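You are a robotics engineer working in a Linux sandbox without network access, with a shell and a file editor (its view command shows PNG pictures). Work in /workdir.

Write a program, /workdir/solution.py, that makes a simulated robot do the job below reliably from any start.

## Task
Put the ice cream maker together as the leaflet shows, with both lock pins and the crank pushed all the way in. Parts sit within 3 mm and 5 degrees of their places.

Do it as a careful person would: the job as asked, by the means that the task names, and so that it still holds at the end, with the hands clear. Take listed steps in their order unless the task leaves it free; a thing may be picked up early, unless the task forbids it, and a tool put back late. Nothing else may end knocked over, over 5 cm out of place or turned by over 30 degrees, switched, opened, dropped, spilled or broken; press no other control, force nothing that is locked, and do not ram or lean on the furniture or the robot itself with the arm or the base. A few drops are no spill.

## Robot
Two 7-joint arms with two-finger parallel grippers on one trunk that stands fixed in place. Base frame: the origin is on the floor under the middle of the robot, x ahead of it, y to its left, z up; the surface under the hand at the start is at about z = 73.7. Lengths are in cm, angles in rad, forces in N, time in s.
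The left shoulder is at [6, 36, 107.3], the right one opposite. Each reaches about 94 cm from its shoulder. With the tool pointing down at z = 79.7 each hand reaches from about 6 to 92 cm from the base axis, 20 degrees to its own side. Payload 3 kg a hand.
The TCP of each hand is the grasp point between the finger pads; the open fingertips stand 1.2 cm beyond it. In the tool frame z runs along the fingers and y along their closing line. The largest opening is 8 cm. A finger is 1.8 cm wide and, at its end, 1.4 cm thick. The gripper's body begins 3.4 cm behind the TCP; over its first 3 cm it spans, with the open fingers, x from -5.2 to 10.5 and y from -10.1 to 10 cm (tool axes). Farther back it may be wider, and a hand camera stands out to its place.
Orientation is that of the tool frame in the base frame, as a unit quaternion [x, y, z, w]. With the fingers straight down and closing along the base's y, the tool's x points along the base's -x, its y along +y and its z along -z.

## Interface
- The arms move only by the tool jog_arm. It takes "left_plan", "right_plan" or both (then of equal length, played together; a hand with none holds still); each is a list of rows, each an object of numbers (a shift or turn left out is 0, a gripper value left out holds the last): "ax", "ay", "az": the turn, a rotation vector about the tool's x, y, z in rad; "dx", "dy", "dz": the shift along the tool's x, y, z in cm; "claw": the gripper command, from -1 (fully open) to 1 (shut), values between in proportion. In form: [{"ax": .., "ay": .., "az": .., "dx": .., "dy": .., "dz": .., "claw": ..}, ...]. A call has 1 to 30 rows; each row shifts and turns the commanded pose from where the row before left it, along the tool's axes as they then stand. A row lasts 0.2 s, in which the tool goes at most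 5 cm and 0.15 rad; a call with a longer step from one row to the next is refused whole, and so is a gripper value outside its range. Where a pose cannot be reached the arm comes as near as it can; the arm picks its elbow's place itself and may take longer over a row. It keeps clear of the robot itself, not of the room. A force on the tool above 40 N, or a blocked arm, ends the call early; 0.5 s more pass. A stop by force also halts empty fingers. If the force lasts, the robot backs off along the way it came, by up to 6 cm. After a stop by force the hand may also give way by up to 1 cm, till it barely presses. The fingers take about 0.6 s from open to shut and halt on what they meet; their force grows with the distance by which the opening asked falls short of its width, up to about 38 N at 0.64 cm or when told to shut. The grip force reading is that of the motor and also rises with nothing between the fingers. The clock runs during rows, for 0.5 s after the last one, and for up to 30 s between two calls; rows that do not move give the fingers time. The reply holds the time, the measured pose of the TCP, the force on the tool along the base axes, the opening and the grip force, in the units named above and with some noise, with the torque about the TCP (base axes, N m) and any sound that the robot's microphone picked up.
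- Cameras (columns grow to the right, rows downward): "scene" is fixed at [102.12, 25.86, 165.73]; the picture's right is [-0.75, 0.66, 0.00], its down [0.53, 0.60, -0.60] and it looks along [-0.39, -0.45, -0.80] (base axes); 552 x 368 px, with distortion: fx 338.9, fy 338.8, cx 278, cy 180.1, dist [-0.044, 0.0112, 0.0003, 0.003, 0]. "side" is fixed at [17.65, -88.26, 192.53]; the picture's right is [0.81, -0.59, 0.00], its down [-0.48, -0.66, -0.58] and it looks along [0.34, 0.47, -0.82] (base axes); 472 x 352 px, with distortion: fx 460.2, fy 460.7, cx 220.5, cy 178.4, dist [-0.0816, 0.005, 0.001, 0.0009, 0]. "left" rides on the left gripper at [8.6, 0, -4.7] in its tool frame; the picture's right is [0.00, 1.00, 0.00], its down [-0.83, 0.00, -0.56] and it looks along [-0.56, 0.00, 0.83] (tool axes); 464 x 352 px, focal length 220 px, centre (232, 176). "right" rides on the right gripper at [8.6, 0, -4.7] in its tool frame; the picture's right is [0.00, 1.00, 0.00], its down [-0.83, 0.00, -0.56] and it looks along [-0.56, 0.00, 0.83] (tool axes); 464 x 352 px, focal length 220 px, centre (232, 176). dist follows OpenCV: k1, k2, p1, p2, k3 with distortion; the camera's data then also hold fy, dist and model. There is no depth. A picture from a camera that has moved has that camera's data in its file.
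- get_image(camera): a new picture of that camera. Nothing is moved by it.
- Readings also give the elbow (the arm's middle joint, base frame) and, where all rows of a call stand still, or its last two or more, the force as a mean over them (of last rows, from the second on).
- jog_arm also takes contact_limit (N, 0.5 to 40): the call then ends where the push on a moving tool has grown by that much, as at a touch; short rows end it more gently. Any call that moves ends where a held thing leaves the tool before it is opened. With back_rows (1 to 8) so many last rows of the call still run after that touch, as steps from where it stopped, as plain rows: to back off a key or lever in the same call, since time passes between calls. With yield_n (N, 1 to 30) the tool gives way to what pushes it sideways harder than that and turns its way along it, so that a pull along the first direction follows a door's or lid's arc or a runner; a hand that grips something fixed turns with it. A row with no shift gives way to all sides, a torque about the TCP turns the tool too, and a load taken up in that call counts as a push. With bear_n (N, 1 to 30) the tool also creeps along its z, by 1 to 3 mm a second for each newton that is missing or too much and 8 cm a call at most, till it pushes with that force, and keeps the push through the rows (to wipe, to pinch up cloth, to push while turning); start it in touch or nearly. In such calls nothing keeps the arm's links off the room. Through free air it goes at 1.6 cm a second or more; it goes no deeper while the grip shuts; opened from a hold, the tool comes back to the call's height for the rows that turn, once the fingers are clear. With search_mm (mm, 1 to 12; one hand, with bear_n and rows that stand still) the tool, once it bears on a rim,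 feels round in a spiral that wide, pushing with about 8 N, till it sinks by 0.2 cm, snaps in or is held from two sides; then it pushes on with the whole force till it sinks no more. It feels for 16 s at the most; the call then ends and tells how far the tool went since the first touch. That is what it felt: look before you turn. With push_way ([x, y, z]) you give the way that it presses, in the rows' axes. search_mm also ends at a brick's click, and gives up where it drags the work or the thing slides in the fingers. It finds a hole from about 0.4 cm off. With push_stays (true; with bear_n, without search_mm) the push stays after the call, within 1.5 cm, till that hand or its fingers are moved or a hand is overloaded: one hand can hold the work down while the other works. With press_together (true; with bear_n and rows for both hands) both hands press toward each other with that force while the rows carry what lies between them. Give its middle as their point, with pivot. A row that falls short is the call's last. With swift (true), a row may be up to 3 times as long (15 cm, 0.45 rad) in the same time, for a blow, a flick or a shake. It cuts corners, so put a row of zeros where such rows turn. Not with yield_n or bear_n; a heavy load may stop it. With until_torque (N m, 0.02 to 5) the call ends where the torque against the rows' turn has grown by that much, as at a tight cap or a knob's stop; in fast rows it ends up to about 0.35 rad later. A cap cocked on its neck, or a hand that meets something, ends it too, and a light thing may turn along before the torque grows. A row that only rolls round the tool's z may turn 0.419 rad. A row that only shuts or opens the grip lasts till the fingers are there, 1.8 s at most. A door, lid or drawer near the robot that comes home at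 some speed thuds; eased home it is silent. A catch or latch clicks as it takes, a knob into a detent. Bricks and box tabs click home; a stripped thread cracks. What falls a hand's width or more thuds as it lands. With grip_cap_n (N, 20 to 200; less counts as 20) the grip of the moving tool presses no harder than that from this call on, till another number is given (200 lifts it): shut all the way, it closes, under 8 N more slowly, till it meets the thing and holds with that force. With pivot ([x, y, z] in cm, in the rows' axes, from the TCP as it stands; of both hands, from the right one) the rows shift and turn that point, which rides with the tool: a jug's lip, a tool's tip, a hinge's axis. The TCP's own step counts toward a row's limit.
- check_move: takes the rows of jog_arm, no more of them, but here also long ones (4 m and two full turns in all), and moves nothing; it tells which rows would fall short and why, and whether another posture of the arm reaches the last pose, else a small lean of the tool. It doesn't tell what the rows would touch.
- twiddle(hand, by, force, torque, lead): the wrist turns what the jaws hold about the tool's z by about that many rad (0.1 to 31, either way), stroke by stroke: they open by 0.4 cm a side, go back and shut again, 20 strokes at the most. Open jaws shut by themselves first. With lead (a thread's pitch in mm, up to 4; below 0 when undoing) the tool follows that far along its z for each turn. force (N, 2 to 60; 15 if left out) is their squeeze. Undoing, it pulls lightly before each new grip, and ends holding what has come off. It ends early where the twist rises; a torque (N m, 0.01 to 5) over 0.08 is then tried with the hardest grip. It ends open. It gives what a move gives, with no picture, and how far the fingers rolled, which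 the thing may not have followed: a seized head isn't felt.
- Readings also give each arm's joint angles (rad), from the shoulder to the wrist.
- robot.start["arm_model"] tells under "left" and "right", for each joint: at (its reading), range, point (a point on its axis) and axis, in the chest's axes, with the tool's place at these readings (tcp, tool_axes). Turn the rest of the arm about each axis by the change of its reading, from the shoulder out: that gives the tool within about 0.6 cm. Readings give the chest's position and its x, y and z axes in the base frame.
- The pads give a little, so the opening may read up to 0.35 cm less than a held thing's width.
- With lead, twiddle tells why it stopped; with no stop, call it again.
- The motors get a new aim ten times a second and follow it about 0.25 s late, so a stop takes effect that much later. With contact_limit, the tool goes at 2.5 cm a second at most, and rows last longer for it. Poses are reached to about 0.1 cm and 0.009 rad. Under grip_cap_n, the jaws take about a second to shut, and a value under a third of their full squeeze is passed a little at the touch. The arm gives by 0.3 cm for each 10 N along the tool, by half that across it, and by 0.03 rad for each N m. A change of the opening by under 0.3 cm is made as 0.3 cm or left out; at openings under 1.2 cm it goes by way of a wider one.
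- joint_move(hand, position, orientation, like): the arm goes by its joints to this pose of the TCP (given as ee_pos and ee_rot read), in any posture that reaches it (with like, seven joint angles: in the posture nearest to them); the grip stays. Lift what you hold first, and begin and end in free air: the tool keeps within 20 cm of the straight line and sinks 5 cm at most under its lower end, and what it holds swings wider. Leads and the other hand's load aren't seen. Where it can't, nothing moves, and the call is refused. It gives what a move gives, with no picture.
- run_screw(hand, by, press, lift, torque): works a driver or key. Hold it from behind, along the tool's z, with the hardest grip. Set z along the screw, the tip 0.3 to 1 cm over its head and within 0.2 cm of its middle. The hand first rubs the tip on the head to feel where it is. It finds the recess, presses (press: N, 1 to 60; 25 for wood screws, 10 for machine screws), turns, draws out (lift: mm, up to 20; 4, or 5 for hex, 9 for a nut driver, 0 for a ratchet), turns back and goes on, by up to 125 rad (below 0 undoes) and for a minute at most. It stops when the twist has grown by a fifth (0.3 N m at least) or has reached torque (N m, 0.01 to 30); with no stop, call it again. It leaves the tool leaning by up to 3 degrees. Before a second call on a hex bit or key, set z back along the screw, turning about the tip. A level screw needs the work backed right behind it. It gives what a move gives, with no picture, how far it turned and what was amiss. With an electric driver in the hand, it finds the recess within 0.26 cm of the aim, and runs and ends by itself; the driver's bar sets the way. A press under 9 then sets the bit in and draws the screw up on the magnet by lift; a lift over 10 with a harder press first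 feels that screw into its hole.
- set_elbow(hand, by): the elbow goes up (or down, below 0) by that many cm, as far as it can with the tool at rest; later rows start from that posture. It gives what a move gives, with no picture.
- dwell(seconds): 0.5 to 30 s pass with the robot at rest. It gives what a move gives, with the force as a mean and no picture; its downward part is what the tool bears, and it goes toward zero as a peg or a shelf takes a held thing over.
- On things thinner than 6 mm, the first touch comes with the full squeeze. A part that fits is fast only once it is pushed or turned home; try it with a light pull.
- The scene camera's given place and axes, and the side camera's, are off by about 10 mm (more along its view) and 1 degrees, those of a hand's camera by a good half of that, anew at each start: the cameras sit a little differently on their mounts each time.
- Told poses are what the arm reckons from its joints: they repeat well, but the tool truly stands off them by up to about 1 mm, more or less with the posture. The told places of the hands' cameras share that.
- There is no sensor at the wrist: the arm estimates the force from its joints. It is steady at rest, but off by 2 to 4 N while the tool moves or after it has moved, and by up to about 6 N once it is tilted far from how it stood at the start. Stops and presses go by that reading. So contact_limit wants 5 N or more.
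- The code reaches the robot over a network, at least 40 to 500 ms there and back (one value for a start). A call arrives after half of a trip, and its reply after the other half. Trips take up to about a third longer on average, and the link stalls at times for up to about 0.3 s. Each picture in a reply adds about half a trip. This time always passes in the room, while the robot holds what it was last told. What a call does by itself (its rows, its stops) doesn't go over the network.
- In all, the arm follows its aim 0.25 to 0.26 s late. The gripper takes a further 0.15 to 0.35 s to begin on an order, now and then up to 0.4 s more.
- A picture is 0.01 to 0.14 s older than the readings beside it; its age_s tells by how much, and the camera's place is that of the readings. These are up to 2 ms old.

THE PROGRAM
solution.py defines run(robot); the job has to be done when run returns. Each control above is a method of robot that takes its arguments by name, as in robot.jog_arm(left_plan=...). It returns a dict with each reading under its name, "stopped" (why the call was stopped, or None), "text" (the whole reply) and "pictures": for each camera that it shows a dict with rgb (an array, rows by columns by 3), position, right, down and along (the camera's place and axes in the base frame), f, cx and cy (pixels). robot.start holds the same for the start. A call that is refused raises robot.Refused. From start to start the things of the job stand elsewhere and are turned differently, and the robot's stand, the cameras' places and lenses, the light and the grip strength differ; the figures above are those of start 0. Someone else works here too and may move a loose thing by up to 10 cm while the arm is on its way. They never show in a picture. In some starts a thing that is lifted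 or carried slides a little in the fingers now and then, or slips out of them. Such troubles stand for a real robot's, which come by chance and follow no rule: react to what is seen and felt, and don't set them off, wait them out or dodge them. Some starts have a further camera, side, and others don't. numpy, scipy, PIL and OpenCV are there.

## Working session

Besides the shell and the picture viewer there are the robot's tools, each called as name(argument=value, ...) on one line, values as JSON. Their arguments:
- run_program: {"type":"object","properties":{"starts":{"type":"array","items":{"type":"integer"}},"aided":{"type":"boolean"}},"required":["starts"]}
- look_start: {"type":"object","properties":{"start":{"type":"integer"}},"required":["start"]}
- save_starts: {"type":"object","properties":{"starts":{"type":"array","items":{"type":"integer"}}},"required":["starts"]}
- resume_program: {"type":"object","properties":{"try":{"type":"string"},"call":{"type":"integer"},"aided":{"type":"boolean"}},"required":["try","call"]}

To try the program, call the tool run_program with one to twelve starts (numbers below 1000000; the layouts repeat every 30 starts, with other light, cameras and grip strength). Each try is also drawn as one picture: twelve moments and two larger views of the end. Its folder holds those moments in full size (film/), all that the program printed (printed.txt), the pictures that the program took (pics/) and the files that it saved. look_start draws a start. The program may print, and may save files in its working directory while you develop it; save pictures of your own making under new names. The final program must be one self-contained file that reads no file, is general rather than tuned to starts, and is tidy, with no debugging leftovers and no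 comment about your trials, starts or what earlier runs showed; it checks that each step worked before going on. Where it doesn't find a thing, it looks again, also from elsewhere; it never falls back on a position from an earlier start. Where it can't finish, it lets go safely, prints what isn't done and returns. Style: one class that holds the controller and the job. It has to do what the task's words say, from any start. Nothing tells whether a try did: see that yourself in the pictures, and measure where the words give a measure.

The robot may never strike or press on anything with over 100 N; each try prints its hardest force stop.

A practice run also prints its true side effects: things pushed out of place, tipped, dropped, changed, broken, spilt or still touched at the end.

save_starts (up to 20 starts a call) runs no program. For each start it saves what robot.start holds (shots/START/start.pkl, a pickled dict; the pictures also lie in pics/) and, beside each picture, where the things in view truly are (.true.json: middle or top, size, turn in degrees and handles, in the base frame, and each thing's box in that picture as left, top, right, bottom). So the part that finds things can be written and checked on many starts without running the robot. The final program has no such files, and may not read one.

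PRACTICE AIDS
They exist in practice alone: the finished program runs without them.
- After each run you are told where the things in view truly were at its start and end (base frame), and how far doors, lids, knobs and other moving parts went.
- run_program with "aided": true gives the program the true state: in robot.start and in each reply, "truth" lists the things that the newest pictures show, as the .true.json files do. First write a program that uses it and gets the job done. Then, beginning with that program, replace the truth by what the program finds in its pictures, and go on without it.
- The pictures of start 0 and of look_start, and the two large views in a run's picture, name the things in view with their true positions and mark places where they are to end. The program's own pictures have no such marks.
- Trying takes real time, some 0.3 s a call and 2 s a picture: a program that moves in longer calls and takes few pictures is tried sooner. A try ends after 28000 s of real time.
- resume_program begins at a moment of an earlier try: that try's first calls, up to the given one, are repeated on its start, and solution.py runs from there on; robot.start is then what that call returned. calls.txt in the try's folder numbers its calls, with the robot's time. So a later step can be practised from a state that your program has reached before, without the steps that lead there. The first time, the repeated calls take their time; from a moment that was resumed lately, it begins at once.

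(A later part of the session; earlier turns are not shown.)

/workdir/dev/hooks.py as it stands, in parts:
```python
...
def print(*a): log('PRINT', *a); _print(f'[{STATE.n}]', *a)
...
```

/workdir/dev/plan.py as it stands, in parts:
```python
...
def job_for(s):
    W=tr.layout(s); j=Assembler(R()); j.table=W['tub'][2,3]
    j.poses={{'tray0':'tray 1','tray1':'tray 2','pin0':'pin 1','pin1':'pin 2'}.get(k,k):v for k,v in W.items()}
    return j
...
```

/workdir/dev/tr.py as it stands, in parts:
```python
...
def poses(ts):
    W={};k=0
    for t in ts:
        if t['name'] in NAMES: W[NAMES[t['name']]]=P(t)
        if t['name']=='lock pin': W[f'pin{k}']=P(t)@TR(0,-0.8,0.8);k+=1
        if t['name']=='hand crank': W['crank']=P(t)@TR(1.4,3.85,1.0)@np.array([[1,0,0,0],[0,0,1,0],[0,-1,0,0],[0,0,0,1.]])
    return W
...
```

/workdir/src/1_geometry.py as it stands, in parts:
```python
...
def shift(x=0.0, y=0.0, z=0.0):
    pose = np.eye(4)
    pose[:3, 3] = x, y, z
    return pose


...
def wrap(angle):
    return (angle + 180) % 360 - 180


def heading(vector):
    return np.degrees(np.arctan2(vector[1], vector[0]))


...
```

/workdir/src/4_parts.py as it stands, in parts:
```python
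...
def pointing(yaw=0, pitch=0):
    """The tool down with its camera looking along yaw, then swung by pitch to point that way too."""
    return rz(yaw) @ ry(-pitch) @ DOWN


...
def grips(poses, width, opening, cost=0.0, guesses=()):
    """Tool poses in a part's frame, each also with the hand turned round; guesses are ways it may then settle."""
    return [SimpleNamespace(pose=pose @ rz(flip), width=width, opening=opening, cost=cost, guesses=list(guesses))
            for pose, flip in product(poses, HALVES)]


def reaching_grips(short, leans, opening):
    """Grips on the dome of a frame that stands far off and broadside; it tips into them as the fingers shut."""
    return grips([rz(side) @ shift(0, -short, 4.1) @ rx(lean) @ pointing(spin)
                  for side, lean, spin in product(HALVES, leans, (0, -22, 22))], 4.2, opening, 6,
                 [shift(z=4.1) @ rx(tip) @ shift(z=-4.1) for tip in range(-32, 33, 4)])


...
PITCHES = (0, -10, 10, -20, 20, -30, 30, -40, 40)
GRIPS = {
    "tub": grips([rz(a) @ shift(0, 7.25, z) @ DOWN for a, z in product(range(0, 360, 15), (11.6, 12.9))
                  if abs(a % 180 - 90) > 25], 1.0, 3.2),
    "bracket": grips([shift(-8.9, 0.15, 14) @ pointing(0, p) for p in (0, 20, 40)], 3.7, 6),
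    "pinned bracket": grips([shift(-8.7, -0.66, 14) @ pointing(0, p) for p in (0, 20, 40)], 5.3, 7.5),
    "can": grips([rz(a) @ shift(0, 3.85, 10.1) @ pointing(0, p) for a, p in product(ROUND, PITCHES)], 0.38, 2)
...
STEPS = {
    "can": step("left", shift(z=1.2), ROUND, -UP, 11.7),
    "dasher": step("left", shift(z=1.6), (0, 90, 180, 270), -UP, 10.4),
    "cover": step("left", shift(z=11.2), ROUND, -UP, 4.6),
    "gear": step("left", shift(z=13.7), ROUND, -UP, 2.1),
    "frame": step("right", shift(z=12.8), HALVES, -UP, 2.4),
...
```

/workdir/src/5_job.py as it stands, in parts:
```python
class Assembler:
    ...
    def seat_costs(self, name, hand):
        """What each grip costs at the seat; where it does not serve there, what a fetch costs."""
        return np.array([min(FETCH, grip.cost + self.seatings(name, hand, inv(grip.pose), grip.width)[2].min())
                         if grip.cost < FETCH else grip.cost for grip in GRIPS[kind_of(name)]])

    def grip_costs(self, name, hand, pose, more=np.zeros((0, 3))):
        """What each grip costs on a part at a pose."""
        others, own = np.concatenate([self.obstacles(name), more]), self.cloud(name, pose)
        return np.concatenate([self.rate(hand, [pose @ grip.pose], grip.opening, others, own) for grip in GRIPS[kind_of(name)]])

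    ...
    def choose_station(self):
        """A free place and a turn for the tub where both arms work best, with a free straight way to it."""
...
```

```bash
cd /workdir; cat dev/hooks.py; cat dev/resume.py dev/build.sh dev/lg.sh dev/plan.py; ls dev; ls runs | tail -20
```

```text
# ================= development logging (not part of the final program)
import pickle, time, traceback, sys
np.set_printoptions(suppress=True, precision=2, linewidth=220)
LOG = []; VIEWS = []; FITS = []; STATE = SimpleNamespace(truth=None, n=0, job=None, last={})
TN = {'ice cream tub': 'tub', 'cream can': 'can', 'dasher': 'dasher', 'can cover': 'cover', 'drive gear': 'gear', 'gear frame': 'frame', 'can tray': 'tray', 'gear tray': 'tray', 'lock pin': 'pin', 'hand crank': 'crank'}
def log(*a): LOG.append(f'[{STATE.n}] ' + ' '.join(map(str, a)))
class Spy:
    def __init__(s, r): s.r = r; s.start = r.start; s.Refused = r.Refused
    def __getattr__(s, k):
        def f(**kw):
            o = getattr(s.r, k)(**kw); STATE.n += 1
            STATE.truth = o.get('truth') or STATE.truth
            extra = [l[:260] for l in o['text'].split('\n') if not l.startswith(('left_', 'right_', 'clock', 'chest', 'left joints allow', 'right joints allow', 'every row', 'stops so far'))]
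            if k == 'jog_arm':
                h = 'left' if 'left_plan' in kw else 'right'; rows = kw[h + '_plan']
                who = '>'.join(f.name for f in traceback.extract_stack()[-7:-1] if f.name not in ('play', 'w', 'run', 'install', 'attempt'))
                log('   .', h[0], who, len(rows), 't', o['clock'], np.array(o[h + '_ee_pos']), 'F', np.array(o[h + '_wrist_force']).round(), 'w', o[h + '_grip_width'], o[h + '_grip_force'], 'j', round(o[h + '_joint angles'][2], 1),
                    {a: b for a, b in kw.items() if 'plan' not in a} or '', f"Fo {np.round(o[OTHER[h] + '_wrist_force'])} {o[OTHER[h] + '_ee_pos']}" if 'push' in who and 'aim' not in who and '>brace' not in who else '', ('!! ' + ' | '.join(extra)) if extra else '')
            elif k == 'joint_move': log('UNWIND', kw['hand'], STATE.job.readings[kw['hand'] + '_joint angles'], o[kw['hand'] + '_joint angles'], extra)
            elif k != 'get_image' and extra: log('   .', k, extra)
            return o
        return f
_mv = make_view
def make_view(*a):
    v = _mv(*a); v.id = len(VIEWS); v.truth = STATE.truth; v.name = str(STATE.n); VIEWS.append(v)
    if STATE.job.poses.get('pin 2') is not None:
        for o in VIEWS[:-14]: pack(o)
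    return v
def pack(v):
    if v.smooth is not None: v.smooth = None; v.blind = v.blind.astype('f4'); v.rgb = cv2.imencode('.png', v.rgb)[1]
def versus(kind, pose, truth):
    kind = kind.split()[-1]; c = transform(pose, SHAPES[kind].middle); ts = [t for t in truth or [] if TN.get(t['name']) == kind]
    if not ts: return f'at {c}'
    t = min(ts, key=lambda t: norm(c - t['centre']))
    return f"err {c - t['centre']} yaw {wrap(heading(pose[:, 0]) - t['yaw']):.1f} tilt {between(pose[:3, 2], UP):.1f}/{t['tilt']}"
_fit = fit
def fit(shape, pose, views, axes, spread, blind=(), reach=8):
    r = _fit(shape, pose, views, axes, spread, blind, reach); k = next((k for k in SHAPES if SHAPES[k] is shape), 'pads')
    FITS.append(dict(n=STATE.n, kind=k, pose=pose, views=[v.id for v in views], axes=axes, spread=spread, reach=reach, out=r, world=dict(STATE.job.poses), held=STATE.job.held and STATE.job.held.name, by='fit_from' if any(f.name == 'see_held' for f in traceback.extract_stack()) else 'refit')); return r
def hook(name, after=None, before=None):
    f = getattr(Assembler, name)
    def w(s, *a, **kw):
        n = len(FITS)
        if before: log(before(s, *a))
        r = f(s, *a, **kw)
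        if after: log(after(s, r, FITS[n:], *a))
        return r
    setattr(Assembler, name, w)
def fits_line(fs):
    if not fs: return 'no candidates'
    b = max(fs, key=lambda f: f['out'][1])
    return f"{b['kind']} n={len(fs)} v={len(b['views'])} share {b['out'][1]:.2f} moved {norm((b['out'][0] - b['pose'])[:3, 3]):.2f} " + versus(b['kind'], b['out'][0], sum([VIEWS[i].truth or [] for i in b['views'][::-1]], []))
hook('refit', lambda s, r, fs, *a: f"  refit {'ok' if r else 'FAIL'} " + fits_line(fs))
hook('see_held', lambda s, r, fs, *a: '  held ' + fits_line(fs) + f' inhand {s.held.pose[:3, 3]} short {s.short_by(s.held.name):.1f} askew {between((s.tool(s.held.hand) @ s.held.pose)[:3, :3] @ STEPS[s.held.name].way, s.way_in(s.held.name)):.0f}')
hook('choose_grip', lambda s, r, fs, n, h: f'  grip {n} {h} ' + ('None' if r is None else f'{r.pose[:3, 3]} lean {np.degrees(s.posture(h, s.poses[n] @ r.pose)[0]).round()} roll {s.posture(h, s.poses[n] @ r.pose)[2]:.0f} strain {s.strain(h, s.poses[n] @ r.pose):.1f}'))
hook('slide_tub', before=lambda s, g: f'SLIDE {s.poses["tub"][:2, 3]} {heading(s.poses["tub"][:, 0]):.0f} -> {g[:2, 3]} {heading(g[:, 0]):.0f} {s.station_costs(g[None])[0].round(1)}')
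hook('hand_over', lambda s, r, fs: f'HANDOVER {r}', lambda s: 'HANDOVER')
hook('set_down', before=lambda s: 'SETDOWN')
SNAPS = {}
def snap(s): SNAPS[STATE.n] = pickle.dumps({k: v for k, v in vars(s).items() if k not in ('robot', 'readings') and not callable(v)} | {'readings': {k: v for k, v in s.readings.items() if k != 'pictures'}})
hook('attempt', before=lambda s, n: snap(s) or f'ATTEMPT {n} t={s.readings["clock"]}')
hook('choose_seat', before=lambda s: snap(s) or '  SEAT')
hook('release', before=lambda s, *a: f'  release short {s.short_by(s.held.name):.2f}')
hook('inspect', lambda s, r, fs, n, h: f'INSPECT {n} {r} {np.array(s.seat_error(n))} {(inv(STEPS[n].seat) @ inv(s.poses["tub"]) @ s.poses[n])[:3, 3]}')
_print = print
def print(*a): log('PRINT', *a); _print(f'[{STATE.n}]', *a)
def begin(robot): return Assembler(robot)
def work(job): job.run()
def run(robot):
    job = STATE.job = begin(Spy(robot)); t = time.process_time()
    try: work(job)
    except Exception: log(traceback.format_exc()); _print(traceback.format_exc()[-100:])
    finally:
        _print('cpu', round(time.process_time() - t), 'pics', len(VIEWS), 'done', len(job.done), 'MB', __import__('resource').getrusage(0).ru_maxrss // 1024)
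        open('log.txt', 'w').write('\n'.join(LOG) + '\n')
        for v in VIEWS: pack(v)
        pickle.dump(dict(views=[vars(v) for v in VIEWS], fits=FITS, clutter=job.clutter, table=job.table, snaps=SNAPS), open('dump.pkl', 'wb'))
# resume.py run n [extra.py] : builds solution.py that goes on from the snapshot at call n
import sys,glob,pickle,base64,zlib,os
d=pickle.load(open(glob.glob(f'/workdir/runs/{sys.argv[1]}*/dump.pkl')[0],'rb')); n=int(sys.argv[2])
assert n in d['snaps'],sorted(d['snaps'])
open('/workdir/tmp/resume.py','w').write(f'''
import base64, zlib
def begin(robot):
    job = Assembler.__new__(Assembler); vars(job).update(pickle.loads(zlib.decompress(base64.b64decode({base64.b64encode(zlib.compress(d['snaps'][n]))!r}))))
    job.robot = robot; STATE.n = {n}
    if job.held: job.held.mishaps = 0
    return job
def first(job): pass
def work(job):
    first(job); job.survey = lambda: None; install = job.install
    job.install = lambda name: None if name in job.done or name not in ONLY else install(name)
    job.run()
ONLY = list(STEPS)
''')
os.system('sh /workdir/dev/build.sh dev/hooks.py tmp/resume.py '+' '.join(sys.argv[3:]))
#!/bin/sh
cd /workdir; cat src/[0-9]_*.py "$@" > solution.py; python3 -c "import ast;ast.parse(open('solution.py').read())"; wc -l solution.py
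#!/bin/sh
# lg.sh run from to
awk -F'[][]' -v a=$2 -v b=$3 '$2>=a && $2<=b' /workdir/runs/$1*/log.txt | sed 's/!! stops so far: [0-9]*, the hardest at [0-9]* N//; s/(the readings are from after the stop); the commanded pose is now the measured one//; s/  */ /g; s/contact_limit/cl/' | cut -c1-${4:-220}
from lib import *
class R:
    start=pickle.load(open('/workdir/shots/0/start.pkl','rb')); Refused=KeyError
    def check_move(s,**k): return {'text':''}
def job_for(s):
    W=tr.layout(s); j=Assembler(R()); j.table=W['tub'][2,3]
    j.poses={{'tray0':'tray 1','tray1':'tray 2','pin0':'pin 1','pin1':'pin 2'}.get(k,k):v for k,v in W.items()}
    return j
if __name__=='__main__':
  for s in map(int,sys.argv[1:]):
    j=job_for(s); t=time.time(); g=j.choose_station()
    out=f'{s} {j.poses["tub"][:2,3]}->{g[:2,3]} {heading(g[:,0]):.0f} max {j.station_costs(g[None]).max():.1f}@{j.station_costs(g[None]).argmax()} |'
    j.poses['tub']=g
    for n,st in STEPS.items():
        gr=j.choose_grip(n,st.hand)
        if gr is None: out+=f' {n}:NONE'
        else:
            T=j.poses[n]@gr.pose; c=j.seatings(n,st.hand,inv(gr.pose),gr.width)[2]
            out+=f' {n[:3]}:{np.degrees(norm(j.posture(st.hand,T)[0])):.0f}/{j.strain(st.hand,T):.0f}/{c.min():.0f}'
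        j.poses[n]=g@st.seat; j.done.append(n)
    print(out,f'{time.time()-t:.0f}s',flush=True)
def job_at(run,n,done=0):
    d=load(run); f=[f for f in d.fits if f['n']>=n][0]; j=Assembler(R()); j.poses=dict(f['world']); j.table=d.table; j.clutter=d.clutter; j.done=list(STEPS)[:done]; j.d=d
    return j
def why(j,hand,T,opening,others,own):
    ev=np.concatenate([others,own]); L=transform(inv(T),ev); near=transform(inv(T),others); near[:,1]=abs(near[:,1])-opening/2-FINGER_FLARE*(-0.3-near[:,2]).clip(0)
    w=j.posture(hand,T)[3]; al=unit(j.shoulders[hand]-w); fo=norm(ev-w-((ev-w)@al).clip(0)[:,None]*al,axis=1).min()
    return f'strain {j.strain(hand,T):.1f} roll {j.posture(hand,T)[2]:.0f} stretch {norm(w-j.shoulders[hand]):.1f} boxes {np.round([box_distance(b[None],L) for b in HAND_BOXES],1)} fing {box_distance(FINGER_BOX,near):.2f} fore {fo:.0f} low {transform(T,HAND_CORNERS)[:,2].min()-j.table:.1f}'
ba.py
base0.py
base1.py
build.sh
cam.py
dims.py
dims2.py
drag.py
ed.py
exp1.py
exp2.py
exp3.py
geartest.py
geo.py
heldpin.py
heldset.py
heldtest.py
hooks.py
lg.sh
lib.py
map.py
miss.py
mont.py
mounts.py
pads.py
plan.py
resume.py
shares.py
show.py
slides.py
surv.py
tr.py
tubtest.py
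024_start193
024_start195
025_start195
026_start195
027_start215
027_start223
027_start226
027_start227
027_start228
027_start229
027_start230
027_start231
027_start232
027_start234
027_start235
027_start238
028_start228
028_start229
028_start232
028_start235
```

```bash
cd /workdir; grep -E "ATTEMPT|SLIDE|INSPECT|PRINT|SETDOWN|HANDOVER|UNWIND|grip " runs/028_start228/log.txt | cut -c1-200; cat dev/lib.py dev/show.py dev/ed.py; cat dev/heldtest.py dev/heldset.py
```

```text
[32] ATTEMPT can t=66.1
[32] SLIDE [78.47 28.26] -89 -> [61.97 20.76] -60 [4.5 1.  0.  0.  0.  0.  8.2 0.5 0.5 1.8 6.5 0.8 0.5 1.5 0.  0.4 0.4 0.6 0. ]
[54] SLIDE [62.28 20.11] -70 -> [62.28 20.11] -60 [4.2 1.  0.  0.  0.  0.  7.7 0.5 0.5 1.8 8.5 0.7 0.5 1.5 0.  0.4 0.4 0.6 0. ]
[75]   grip can left [-1.92 -3.33 10.1 ] lean [ 0. -0.  0.] roll -6 strain 0.0
[104] INSPECT can True [0.11 0.09 0.39] [-0.06  0.06  0.11]
[104] ATTEMPT dasher t=223.5
[109]   grip dasher left [ 0.  0. 13.] lean [ 0.  0. -0.] roll 36 strain 0.0
[139] INSPECT dasher True [0.01 0.07 0.3 ] [-0.1  -0.03  0.01]
[139] ATTEMPT cover t=272.3
[144]   grip cover left [0.   0.   2.76] lean [  0. -11.   0.] roll 26 strain 0.1
[173] INSPECT cover True [0.01 0.11 0.9 ] [-0.1   0.03  0.01]
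[173] ATTEMPT gear t=326.5
[178]   grip gear left [0.  0.  1.4] lean [ 0. -1.  0.] roll -27 strain 0.0
[209] INSPECT gear True [0.07 0.1  0.17] [ 0.06 -0.07  0.07]
[209] ATTEMPT frame t=379.6
[215]   grip frame right [ 0.  -1.4  4.1] lean [  7. -30.   0.] roll 12 strain 2.2
[226] SETDOWN
[242] ATTEMPT frame t=440.8
[247]   grip frame right [ 0.  -1.4  4.1] lean [ 10. -27.   0.] roll 17 strain 1.0
[259] SETDOWN
[270] UNWIND right [-2.389, 1.031, 2.438, 2.583, -0.59, 1.484, 0.405] [0.035, -0.764, -0.182, 2.627, -0.129, 1.272, -0.058] []
[274] ATTEMPT frame t=503.4
[282]   grip frame right None
[283]   grip frame left None
[283] PRINT frame: no hand can get at the frame
[289] ATTEMPT frame t=536.7
[293]   grip frame right None
[294]   grip frame left None
[294] PRINT frame: no hand can get at the frame
[300] ATTEMPT frame t=558.9
[304]   grip frame right None
[306] UNWIND right [-0.836, -0.864, 0.522, 2.609, 0.401, 1.349, -0.574] [-0.005, -0.747, -0.155, 2.627, -0.106, 1.262, -0.082] []
[306]   grip frame left None
[306] PRINT frame: no hand can get at the frame
[312] ATTEMPT frame t=583.4
[316]   grip frame right None
[317]   grip frame left None
[317] PRINT frame: no hand can get at the frame
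[323] ATTEMPT frame t=605.7
[327]   grip frame right None
[328]   grip frame left None
[328] PRINT frame: no hand can get at the frame
[334] ATTEMPT frame t=628.0
[338]   grip frame right None
[340] UNWIND right [-2.379, 1.037, 2.417, 2.58, -0.602, 1.48, 0.394] [-0.014, -0.749, -0.15, 2.625, -0.101, 1.26, -0.101] []
[340]   grip frame left None
[340] PRINT frame: no hand can get at the frame
[340] PRINT Stopped: the frame could not be fitted. Not done: frame, pin 1, pin 2, crank
import sys,glob,json,pickle,time,os
sys.path.insert(0,'/workdir/dev')
for _f in sorted(glob.glob('/workdir/src/[0-9]_*.py')): exec(compile(open(_f).read(),_f,'exec'))
import tr
np.set_printoptions(suppress=True,precision=2,linewidth=200)
def loadpic(f):
    c=json.load(open(f.replace('.png','.json'))); c['rgb']=cv2.imread(f)[:,:,::-1].copy(); return c
def runviews(run,h,skip0=False,n=99):
    fs=[f for f in sorted(glob.glob(f'/workdir/runs/{run}/pics/*{h}.png')) if not(skip0 and '/000_' in f)][:n]
    vs=[make_view(loadpic(f),8.0) for f in fs]
    cf=f'/workdir/tmp/cal2_{run}_{h}.pkl'
    if not os.path.exists(cf): pickle.dump(calibrate(vs),open(cf,'wb'))
    C,cloud=pickle.load(open(cf,'rb'))
    for v,f in zip(vs,fs): v.pose=v.told@C; v.name=os.path.basename(f)[:-4]
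    return vs,cloud
def overlay(view,items,size=460,margin=12,blind=(),dots=True,gamma=1.3):
    P=[visible_marks(SHAPES[k],p,view.pose[:3,3],np.concatenate([view.blind,*blind]))[0] for k,p in items]
    uv=[project(view,p) for p in P]; a=np.concatenate(uv); a=a[in_picture(view,a,0)]
    if not len(a): return np.zeros((size,size,3),'u1')
    c=(a.min(0)+a.max(0))/2; w=(a.max(0)-a.min(0)).max()+2*margin; s=size/w
    A=np.array([[s,0,size/2-s*c[0]],[0,s,size/2-s*c[1]]])
    im=cv2.warpAffine(np.ascontiguousarray(view.rgb[:,:,::-1]),A,(size,size),flags=cv2.INTER_CUBIC)
    im=(255*(im/255)**(1/gamma)).astype('u1')
    if dots:
        for u,col in zip(uv,[(255,255,0),(255,0,255),(0,255,255)]*9):
            for p in u@A[:,:2].T+A[:,2]:
                if abs(p).max()<5000: cv2.circle(im,tuple(np.round(p*16).astype(int)),12,col,-1,cv2.LINE_AA,4)
    cv2.putText(im,getattr(view,'name',''),(3,14),0,0.45,(0,255,255),1)
    return im
def sheet(ims,cols,out='/workdir/tmp/a.png'):
    ims=list(ims)
    while len(ims)%cols: ims.append(ims[0]*0)
    cv2.imwrite(out,np.vstack([np.hstack(ims[i:i+cols]) for i in range(0,len(ims),cols)]))
def kind(n): return n.rstrip('01')
def err(A,B):
    return np.r_[A[:3,3]-B[:3,3],np.degrees(rotvec(A@inv(B)))]
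def closest(vs,k,p,n,maxd=45):
    m=transform(p,SHAPES[k].middle)
    ok=[v for v in vs if in_picture(v,project(v,transform(p,SHAPES[k].cloud))).mean()>0.9 and project(v,m)[1]<260 and norm(v.pose[:3,3]-m)<maxd]
    ok=sorted(ok,key=lambda v:norm(v.pose[:3,3]-m)); out=[]
    for v in ok:
        if all(norm(v.pose[:3,3]-o.pose[:3,3])>3 for o in out): out.append(v)
    return out[:n]
def logtruth(run):
    return tr.poses(list({(t['name'],tuple(t['centre'])):t for l in pickle.load(open(f'/workdir/runs/{run}/log.pkl','rb')) for t in l['truth']}.values()))
def load(run):
    d=pickle.load(open(glob.glob(f'/workdir/runs/{run}*/dump.pkl')[0],'rb'))
    vs=[]
    for v in d['views']:
        v=SimpleNamespace(**v); v.rgb=cv2.imdecode(v.rgb,1); v.smooth=cv2.GaussianBlur(v.rgb.astype(np.float32),(0,0),0.6); vs.append(v)
    d['views']=vs
    return SimpleNamespace(**d)
def view_at(d,n): return next(v for v in d.views if int(v.name)>=n)
TN = {'ice cream tub': 'tub', 'cream can': 'can', 'dasher': 'dasher', 'can cover': 'cover', 'drive gear': 'gear', 'gear frame': 'frame', 'can tray': 'tray', 'gear tray': 'tray', 'lock pin': 'pin', 'hand crank': 'crank'}
def versus(kind,pose,views):
    c=transform(pose,SHAPES[kind].middle); ts=[t for v in views[::-1] for t in v.truth or [] if TN.get(t['name'])==kind]
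    if not ts: return np.full(3,np.nan),None
    t=min(ts,key=lambda t:norm(c-t['centre'])); return c-t['centre'],t
def screens_of(f):
    if f['by']=='fit_from': return []
    mine=min([n for n in f['world'] if kind_of(n)==f['kind']],key=lambda n:norm((f['world'][n]-f['pose'])[:3,3]),default=None)
    return [transform(p,SHAPES[kind_of(n)].triangles) for n,p in f['world'].items() if n!=mine and n!=f['held'] and kind_of(n)!='tray']
def best_fits(d,k):
    g={}
    for f in d.fits:
        if f['kind']==k: g.setdefault((f['n'],tuple(f['views']),tuple(f['spread'])),[]).append(f)
    return [(fs[0] if fs[0]['by']=='fit_from' else max(fs,key=lambda f:f['out'][1])) for fs in g.values()]
def replay(d,f,pose=None):
    vs=[d.views[i] for i in f['views']]
    p,s=fit(SHAPES[f['kind']],f['pose'] if pose is None else pose,vs,f['axes'],f['spread'],screens_of(f),f['reach'])
    return p,s,versus(f['kind'],p,vs)[0]
# show.py run:n[:kind] ...  overlay of the best fit at call n (last view)
from lib import *
ims=[];ds={}
for a in sys.argv[2:]:
    r,n,*k=a.split(':'); d=ds.get(r) or ds.setdefault(r,load(r))
    fs=[f for f in d.fits if f['n']==int(n) and (not k or f['kind']==k[0])]
    if k and k[0]=='raw':
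        v=view_at(d,int(n)); im=cv2.copyMakeBorder(np.ascontiguousarray(v.rgb[:,2:462,::-1]),0,108,0,0,0); cv2.putText(im,v.name,(3,14),0,0.45,(0,255,255),1); ims.append(im); continue
    f=max(fs,key=lambda f:f['out'][1]); v=d.views[f['views'][int(k[1]) if len(k)>1 else -1]]
    ims.append(overlay(v,[(f['kind'],f['out'][0])],blind=screens_of(f),margin=25))
sheet(ims,int(sys.argv[1]))
import glob
def rep(old,new,n=1):
    hits=[f for f in glob.glob('/workdir/src/*.py')+['/workdir/dev/hooks.py'] if old in open(f).read()]
    assert len(hits)==1,(len(hits),old)
    s=open(hits[0]).read(); assert s.count(old)==n,(s.count(old),old)
    open(hits[0],'w').write(s.replace(old,new))
def method(name,new):
    """replace a whole method of the class"""
    import re
    f='/workdir/src/5_job.py'; s=open(f).read()
    m=re.search(r'^    def %s\(.*?(?=^    def |^    # ---|^\ndef )'%name,s,re.S|re.M); assert m,name
    open(f,'w').write(s[:m.start()]+(new.strip('\n')+'\n\n' if new.strip() else '')+s[m.end():])
from lib import *
S=pickle.load(open('/workdir/tmp/held.pkl','rb')); kinds=sys.argv[1].split(','); kick=float(sys.argv[2]) if len(sys.argv)>2 else 0
def tilt(k,p):
    return min(between(p[:3,1],UP),between(-p[:3,1],UP)) if k=='crank' else between(p[:3,2],UP)
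if os.environ.get("G"): SHAPES["toothed gear"]=shape_of(gear_solids()[:1],0.25)
rng=np.random.default_rng(1); ims=[]
for k in kinds:
    E=[];bad=[];t=time.time()
    for seq in S:
        if seq[0]["kind"]!=k or seq[0]["run"]=="017_start197": continue
        j=Assembler.__new__(Assembler); j.held=SimpleNamespace(name=k,hand='left',pose=seq[0]['start'],share=0.6)
        for i,s in enumerate(seq):
            v=SimpleNamespace(**vars(s['view'])); v.smooth=smoothed(v.rgb); j.picture=lambda h:v
            if kick and i==1: j.held.pose=shift(*rng.normal(0,kick*np.array([0.3,0.03,0.4])))@turn(np.radians(rng.normal(0,kick*np.array([1,7,2]))))@j.held.pose
            g=[]
            if i==0 and k=='frame' and abs(j.held.pose[1,2])>0.3: g=[shift(*-transform(j.held.pose,4.1*UP))@j.held.pose@shift(z=4.1) @ rx(tip) @ shift(z=-4.1) for tip in range(-32, 33, 4)]
            j.see_held(g); p=v.tool@j.held.pose
            e,tt=versus(k,p,[v]); eo,_=versus(k,s['old'][0],[v])
            if tt is None or norm(eo)>4: continue
            E.append([norm(eo),norm(e),abs(tilt(k,s['old'][0])-tt['tilt']),abs(tilt(k,p)-tt['tilt']),s['old'][1],j.held.share])
            if norm(e)>0.45 or E[-1][3]>4 and k!='pin':
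                bad.append(f"{s['run'][:3]}/{s['run'][-3:]}:{s['n']} {norm(e):.2f} {E[-1][3]:.0f} s{j.held.share:.2f}")
                v.blind=s['view'].blind; v.name=bad[-1]; ims.append(overlay(v,[(k,p)],size=340))
    E=np.array(E); print(k,len(E),'med',np.median(E,0),'p95',np.percentile(E[:,:4],95,0),'>.45',(E[:,:2]>0.45).sum(0),f'{time.time()-t:.0f}s',bad[:10],flush=True)
if ims: sheet(ims[::max(1,len(ims)//8)][:8],4)
from lib import *
import re
out=[]
for r in sorted(glob.glob('/workdir/runs/0[12]*/dump.pkl')):
    run=r.split('/')[-2]
    if run[:3]<'015': continue
    d=load(run); L=open(r.replace('dump.pkl','log.txt')).read()
    picks=[int(n) for n in re.findall(r'\[(\d+)\]\s+grip ',L)]
    logged={int(n):np.array(p.split(),float) for n,p in re.findall(r'\[(\d+)\]\s+held .*inhand \[([^\]]*)\]',L)}
    g={}
    for f in d.fits:
        if f['by']=='fit_from' or (f['held'] and kind_of(f['held'])==f['kind'] and f['n'] in logged): g.setdefault(f['n'],[]).append(f)
    seqs={}
    for n,fs in g.items():
        v=d.views[fs[0]['views'][0]]; v.blind=v.blind[:2*len(FINGER.triangles)]; v.smooth=None
        old=min(fs,key=lambda f:norm((inv(v.tool)@f['out'][0])[:3,3]-logged[n]))['out']
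        seqs.setdefault(max(p for p in picks if p<n),[]).append(dict(n=n,kind=fs[0]['kind'],view=v,start=inv(v.tool)@fs[0]['pose'],old=old,run=run))
    out+=list(seqs.values())
pickle.dump(out,open('/workdir/tmp/held.pkl','wb')); print(len(out),sum(map(len,out)))
```

View /workdir/runs/028_start228/film.png

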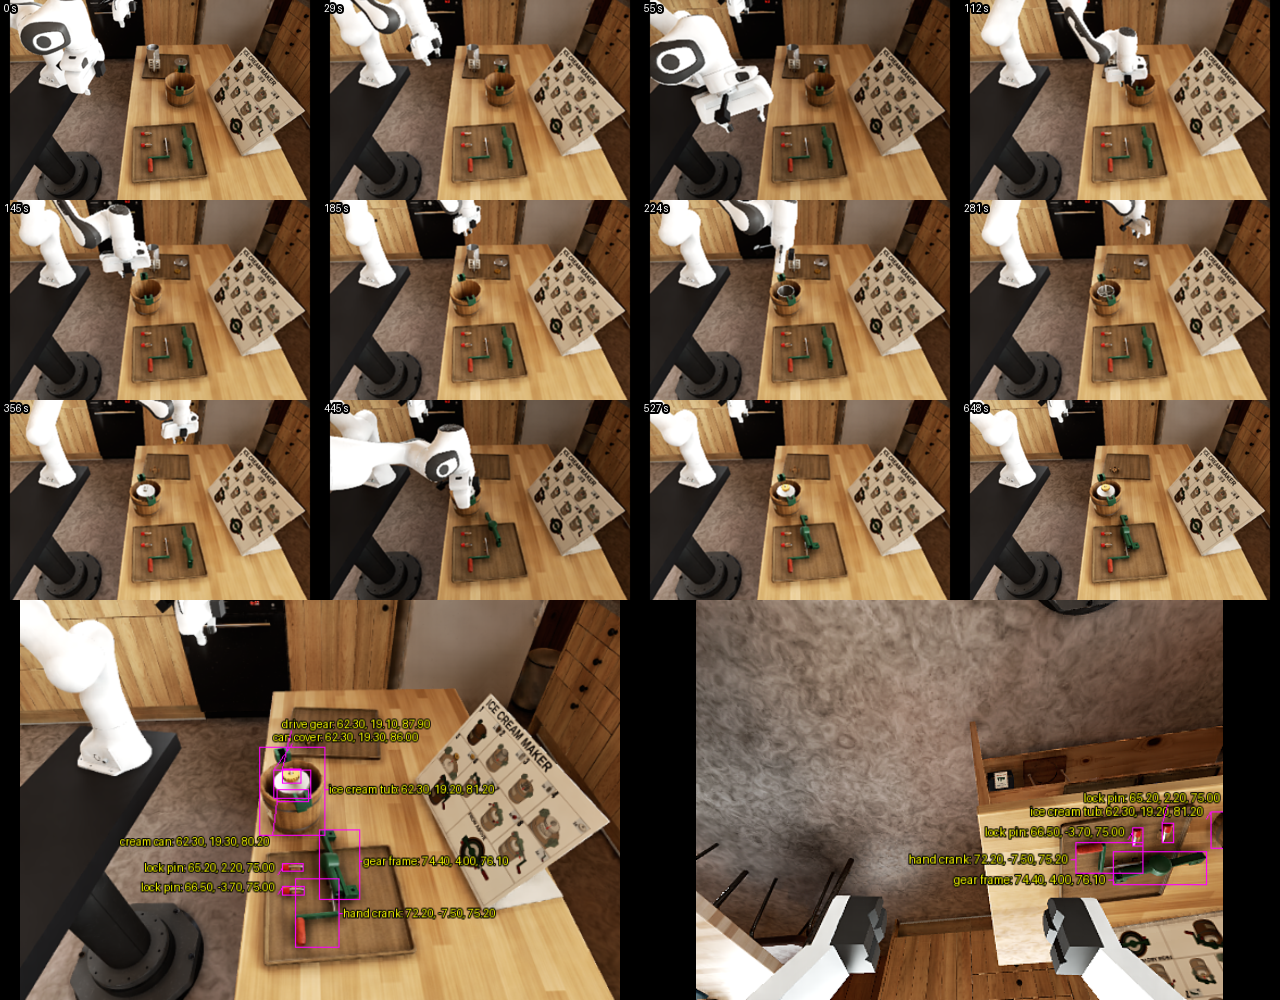

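```bash
cd /workdir/dev; cat tr.py | head -40; cat > fr.py <<'E'
from plan import *
fam={'dome':grips([shift(z=4.2) @ pointing(a, p) for a, p in product((0, -25, 25), PITCHES)], 4.1, 7),
'dome35':grips([shift(z=4.2) @ pointing(a, p) for a, p in product((-35, 35), PITCHES+(50,-50))], 4.1, 7),
'bar':grips([shift(-3.6,0,3.0) @ pointing(0, p) for p in PITCHES+(50,-50)], 1.4, 4),
'reach':reaching_grips(0.5, (22, 28), 6.6),'reach2': reaching_grips(1.4, (28, 32, 34), 8)}
for s in range(30):
    j=job_for(s); g=j.choose_station(); j.poses['tub']=g
    for n in list(STEPS)[:4]: j.poses[n]=g@STEPS[n].seat; j.done.append(n)
    F=j.poses['frame']; d=F[:3,3]-j.shoulders['right']
    out=f'{s:2d} d {norm(d[:2]):.0f} ang {abs(wrap(2*(heading(F[:,0])-heading(d)))/2):2.0f} tub {g[:2,3].round()} {heading(g[:,0]):.0f}|'
    for k,G in fam.items():
        GRIPS['frame']=G
        a=j.grip_costs('frame','right',F); b=j.seat_costs('frame','right'); i=np.argmin(a+b)
        out+=f' {k} {a.min():.0f}; {a[i]:.0f}+{b[i]:.0f} |'
    print(out,flush=True)
E
time python3 fr.py
```

```text
import json,glob,pickle
def truth(s):
    d={}
    out=[]
    for f in sorted(glob.glob(f'/workdir/shots/{s}/pics/*.true.json')):
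        for t in json.load(open(f))['things']:
            k=(t['name'],tuple(t['centre']))
            if k not in d: d[k]=t; out.append(t)
    return out
import numpy as np
def P(t,dz=0):
    a=np.radians(t['yaw']);M=np.eye(4);M[:2,:2]=[[np.cos(a),-np.sin(a)],[np.sin(a),np.cos(a)]];M[:3,3]=*t['centre'][:2],t['foot_top_z'][0]+dz;return M
def TR(x=0,y=0,z=0):
    M=np.eye(4);M[:3,3]=x,y,z;return M
NAMES={'ice cream tub':'tub','cream can':'can','dasher':'dasher','can cover':'cover','drive gear':'gear','gear frame':'frame','can tray':'tray0','gear tray':'tray1'}
def poses(ts):
    W={};k=0
    for t in ts:
        if t['name'] in NAMES: W[NAMES[t['name']]]=P(t)
        if t['name']=='lock pin': W[f'pin{k}']=P(t)@TR(0,-0.8,0.8);k+=1
        if t['name']=='hand crank': W['crank']=P(t)@TR(1.4,3.85,1.0)@np.array([[1,0,0,0],[0,0,1,0],[0,-1,0,0],[0,0,0,1.]])
    return W
def layout(s):
    W=poses(truth(s%30));W0=poses(truth(0))
    for tr,p in(('tray0','dasher'),('tray1','crank')):
        W.setdefault(tr,W[p]@np.linalg.inv(W0[p])@W0[tr])
    return W
 0 d 67 ang 71 tub [ 60. -13.] -30| dome 0; 0+1 | dome35 0; 0+1 | bar 1; 1+1 | reach 1; 1+7 | reach2 1; 1+7 |
 1 d 88 ang 87 tub [66. 10.] -40| dome inf; inf+3 | dome35 inf; inf+17 | bar inf; inf+3 | reach 10; 10+8 | reach2 6; 6+8 |
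 2 d 69 ang 74 tub [ 64. -11.] -30| dome 0; 0+1 | dome35 0; 0+1 | bar 1; 1+1 | reach 1; 1+8 | reach2 1; 1+7 |
 3 d 72 ang 76 tub [69. -1.] -40| dome 0; 1+1 | dome35 0; 1+1 | bar 1; 1+2 | reach 1; 1+18 | reach2 1; 1+22 |
 4 d 81 ang 54 tub [66. 13.] -50| dome 2; 2+2 | dome35 2; 2+1 | bar inf; inf+6 | reach 2; 2+7 | reach2 2; 2+7 |
 5 d 85 ang 69 tub [57. 28.] -70| dome 10; 10+2 | dome35 7; 7+2 | bar inf; inf+24 | reach 5; 5+8 | reach2 3; 3+8 |
 6 d 79 ang 62 tub [62. 12.] -40| dome 1; 2+2 | dome35 1; 6+1 | bar 1; 1+3 | reach 1; 1+22 | reach2 1; 1+22 |
 7 d 77 ang 74 tub [63. 11.] -40| dome 1; 1+1 | dome35 1; 1+1 | bar 2; 2+1 | reach 1; 1+7 | reach2 1; 1+7 |
 8 d 81 ang 71 tub [62. 17.] -50| dome 3; 4+1 | dome35 2; 3+1 | bar inf; inf+6 | reach 1; 1+7 | reach2 1; 1+7 |
 9 d 80 ang 83 tub [66.  5.] -40| dome 3; 3+1 | dome35 2; 3+1 | bar 8; 8+1 | reach 1; 1+7 | reach2 1; 1+7 |
10 d 79 ang 85 tub [63.  8.] -40| dome 3; 5+1 | dome35 2; 4+1 | bar 11; 11+2 | reach 1; 1+22 | reach2 1; 1+22 |
11 d 86 ang 30 tub [63. 14.] -40| dome 8; 8+18 | dome35 8; 8+17 | bar inf; inf+3 | reach inf; inf+9 | reach2 inf; inf+9 |
12 d 81 ang 82 tub [64. 10.] -40| dome 4; 5+1 | dome35 3; 4+1 | bar inf; inf+2 | reach 1; 1+7 | reach2 1; 1+7 |
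13 d 79 ang 80 tub [68.  4.] -40| dome 2; 3+1 | dome35 2; 2+1 | bar 7; 7+1 | reach 1; 1+7 | reach2 2; 2+7 |
14 d 72 ang 78 tub [65.  2.] -40| dome 0; 0+0 | dome35 0; 0+0 | bar 1; 1+1 | reach 1; 1+7 | reach2 2; 2+8 |
15 d 79 ang 89 tub [64.  5.] -40| dome 3; 4+1 | dome35 2; 3+1 | bar 10; 10+1 | reach 1; 1+7 | reach2 1; 1+7 |
16 d 78 ang 68 tub [60. 15.] -40| dome 1; 1+1 | dome35 1; 1+1 | bar 11; 11+1 | reach 1; 1+7 | reach2 1; 1+7 |
17 d 85 ang 81 tub [68.  8.] -40| dome 11; 11+18 | dome35 8; 8+17 | bar inf; inf+3 | reach 4; 4+23 | reach2 inf; inf+8 |
18 d 85 ang 80 tub [62. 22.] -70| dome inf; inf+25 | dome35 9; 9+2 | bar inf; inf+22 | reach 4; 4+8 | reach2 3; 3+7 |
19 d 78 ang 67 tub [61. 14.] -40| dome 1; 1+1 | dome35 1; 1+1 | bar 9; 9+1 | reach 1; 1+7 | reach2 1; 1+7 |
20 d 90 ang 86 tub [67. 13.] -50| dome inf; inf+7 | dome35 inf; inf+20 | bar inf; inf+8 | reach inf; inf+9 | reach2 inf; inf+9 |
21 d 76 ang 87 tub [68. -5.] -30| dome 1; 1+1 | dome35 1; 1+1 | bar 3; 3+1 | reach 1; 1+7 | reach2 1; 1+7 |
22 d 69 ang 82 tub [65. -7.] -30| dome 0; 0+1 | dome35 0; 0+0 | bar 1; 1+1 | reach 1; 1+7 | reach2 1; 1+7 |
23 d 80 ang 82 tub [61. 14.] -40| dome 3; 5+2 | dome35 2; 4+3 | bar inf; inf+3 | reach 1; 1+22 | reach2 inf; inf+9 |
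24 d 76 ang 76 tub [66.  9.] -40| dome 1; 1+1 | dome35 1; 1+1 | bar 4; 4+1 | reach 1; 1+7 | reach2 1; 1+7 |
25 d 70 ang 85 tub [ 64. -10.] -30| dome 0; 0+1 | dome35 0; 0+1 | bar 1; 1+1 | reach 1; 1+7 | reach2 1; 1+7 |
26 d 70 ang 86 tub [64. -4.] -30| dome 0; 0+1 | dome35 0; 0+0 | bar 1; 1+1 | reach 1; 1+7 | reach2 1; 1+7 |
27 d 71 ang 38 tub [64. -4.] -30| dome 0; 0+1 | dome35 0; 0+0 | bar 1; 1+1 | reach 1; 1+7 | reach2 1; 1+7 |
28 d 80 ang 88 tub [63.  6.] -40| dome 4; 4+2 | dome35 3; 3+1 | bar 11; 11+1 | reach 1; 1+7 | reach2 1; 1+7 |
29 d 72 ang 84 tub [63.  5.] -40| dome 0; 0+0 | dome35 0; 0+0 | bar 1; 1+1 | reach 1; 1+7 | reach2 2; 2+7 |
real	0m20.108s
user	0m19.793s
sys	0m0.246s
```

```bash
cd /workdir; for r in runs/0[12]*/log.txt; do s=${r#*start}; s=${s%/*}; l=$((s%30)); if [ $l = 1 -o $l = 20 -o $l = 17 -o $l = 18 -o $l = 5 -o $l = 11 ]; then echo "== $r ($l)"; grep -E "grip frame|PRINT frame|INSPECT frame" $r | cut -c1-120 | head -7; fi; done 2>&1 | tail -90
```

```text
== runs/012_start155/log.txt (5)
[280]   grip frame right [ 0.  -1.4  4.1] lean [  2. -29.   0.] roll 24 strain 3.3
[315] INSPECT frame True [0.18 0.73] [ 0.03 -0.14  0.14]
== runs/014_start151/log.txt (1)
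[210]   grip frame right [ 0.  -1.4  4.1] lean [  9. -28.   0.] roll 48 strain 7.4
[240] INSPECT frame True [0.29 1.48] [ 0.02 -0.18  0.14]
== runs/014_start155/log.txt (5)
[215]   grip frame right [ 0.  -1.4  4.1] lean [  3. -29.   0.] roll 25 strain 3.1
[244] INSPECT frame True [0.17 2.65] [-0.11 -0.24  0.03]
== runs/015_start181/log.txt (1)
[190] PRINT frame: there is no hold to move the tub by
[198] PRINT frame: there is no hold to move the tub by
[205] PRINT frame: there is no hold to move the tub by
[212] PRINT frame: there is no hold to move the tub by
== runs/015_start185/log.txt (5)
[200]   grip frame right [ 0.  -1.4  4.1] lean [  2. -29.   0.] roll 24 strain 3.3
[228] INSPECT frame True [0.01 0.03 0.65] [0.01 0.   0.01]
== runs/016_start181/log.txt (1)
[213]   grip frame right [ 0.  -1.4  4.1] lean [  9. -28.   0.] roll 48 strain 7.5
[242] INSPECT frame True [0.03 0.09 1.04] [ 0.01 -0.04  0.03]
== runs/016_start185/log.txt (5)
[197]   grip frame right [ 0.  -1.4  4.1] lean [  2. -28.   0.] roll 24 strain 3.5
[229] INSPECT frame True [0.03 0.1  2.11] [-0.06 -0.15  0.03]
== runs/016_start200/log.txt (20)
[243]   grip frame right None
[244]   grip frame left None
[244] PRINT frame: no hand can get at the frame
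[254]   grip frame right None
[255]   grip frame left None
[255] PRINT frame: no hand can get at the frame
[265]   grip frame right None
== runs/017_start197/log.txt (17)
== runs/017_start200/log.txt (20)
[212]   grip frame right [ 0.  -1.4  4.1] lean [  7. -33.   0.] roll 62 strain 10.6
[239] PRINT frame: the frame does not go in
[258] PRINT frame: the frame does not go in
[280] PRINT frame: the frame does not go in
[302] PRINT frame: the frame does not go in
[322] PRINT frame: the frame does not go in
[343] PRINT frame: the frame does not go in
== runs/020_start191/log.txt (11)
[220]   grip frame right [0.  0.  4.2] lean [  5. -27.   0.] roll -50 strain 8.2
[251]   grip frame right [0.  0.  4.2] lean [  5. -27.   0.] roll -49 strain 8.6
[281]   grip frame right [0.  0.  4.2] lean [  5. -28.   0.] roll -50 strain 9.1
[313]   grip frame right [0.  0.  4.2] lean [  5. -27.   0.] roll -49 strain 9.6
[342]   grip frame right [0.  0.  4.2] lean [  6. -27.   0.] roll -48 strain 9.9
[373] INSPECT frame True [0.07 0.1  0.92] [ 0.08 -0.03  0.07]
== runs/020_start200/log.txt (20)
[196]   grip frame right [ 0.  -1.4  4.1] lean [  8. -33.   0.] roll 62 strain 10.4
[220] PRINT frame: the frame does not go in
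[240] PRINT frame: the frame does not go in
[248] PRINT frame: there is no place to put the frame down
[255] PRINT frame: there is no place to put the frame down
[262] PRINT frame: there is no place to put the frame down
[269] PRINT frame: there is no place to put the frame down
== runs/021_start191/log.txt (11)
== runs/022_start191/log.txt (11)
== runs/023_start191/log.txt (11)
== runs/027_start215/log.txt (5)
[192]   grip frame right [ 0.  -1.4  4.1] lean [  2. -31.   0.] roll 2 strain 3.0
[225]   grip frame right [0.  0.  4.2] lean [ 21. -21.   0.] roll -26 strain 1.8
[257] INSPECT frame True [-0.    0.07  1.58] [ 0.05  0.05 -0.  ]
== runs/027_start227/log.txt (17)
[256]   grip frame right [0.  0.5 4.1] lean [  1. -27.   0.] roll 36 strain 3.7
[286]   grip frame right [0.  0.  4.2] lean [ 27. -14.   0.] roll 7 strain 10.0
[312] PRINT frame: the frame does not go in
[337] INSPECT frame True [0.16 0.14 0.57] [-0.05 -0.11  0.16]
== runs/027_start230/log.txt (20)
[193]   grip frame right [ 0.  -1.4  4.1] lean [  7. -33.   0.] roll 62 strain 10.1
[228]   grip frame right [ 0.  -1.4  4.1] lean [ 15. -24.   0.] roll 35 strain 1.4
[258] INSPECT frame True [0.07 0.2  0.84] [-0.13 -0.12  0.07]
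== runs/028_start228/log.txt (18)
[215]   grip frame right [ 0.  -1.4  4.1] lean [  7. -30.   0.] roll 12 strain 2.2
[247]   grip frame right [ 0.  -1.4  4.1] lean [ 10. -27.   0.] roll 17 strain 1.0
[282]   grip frame right None
[283]   grip frame left None
[283] PRINT frame: no hand can get at the frame
[293]   grip frame right None
[294]   grip frame left None
```

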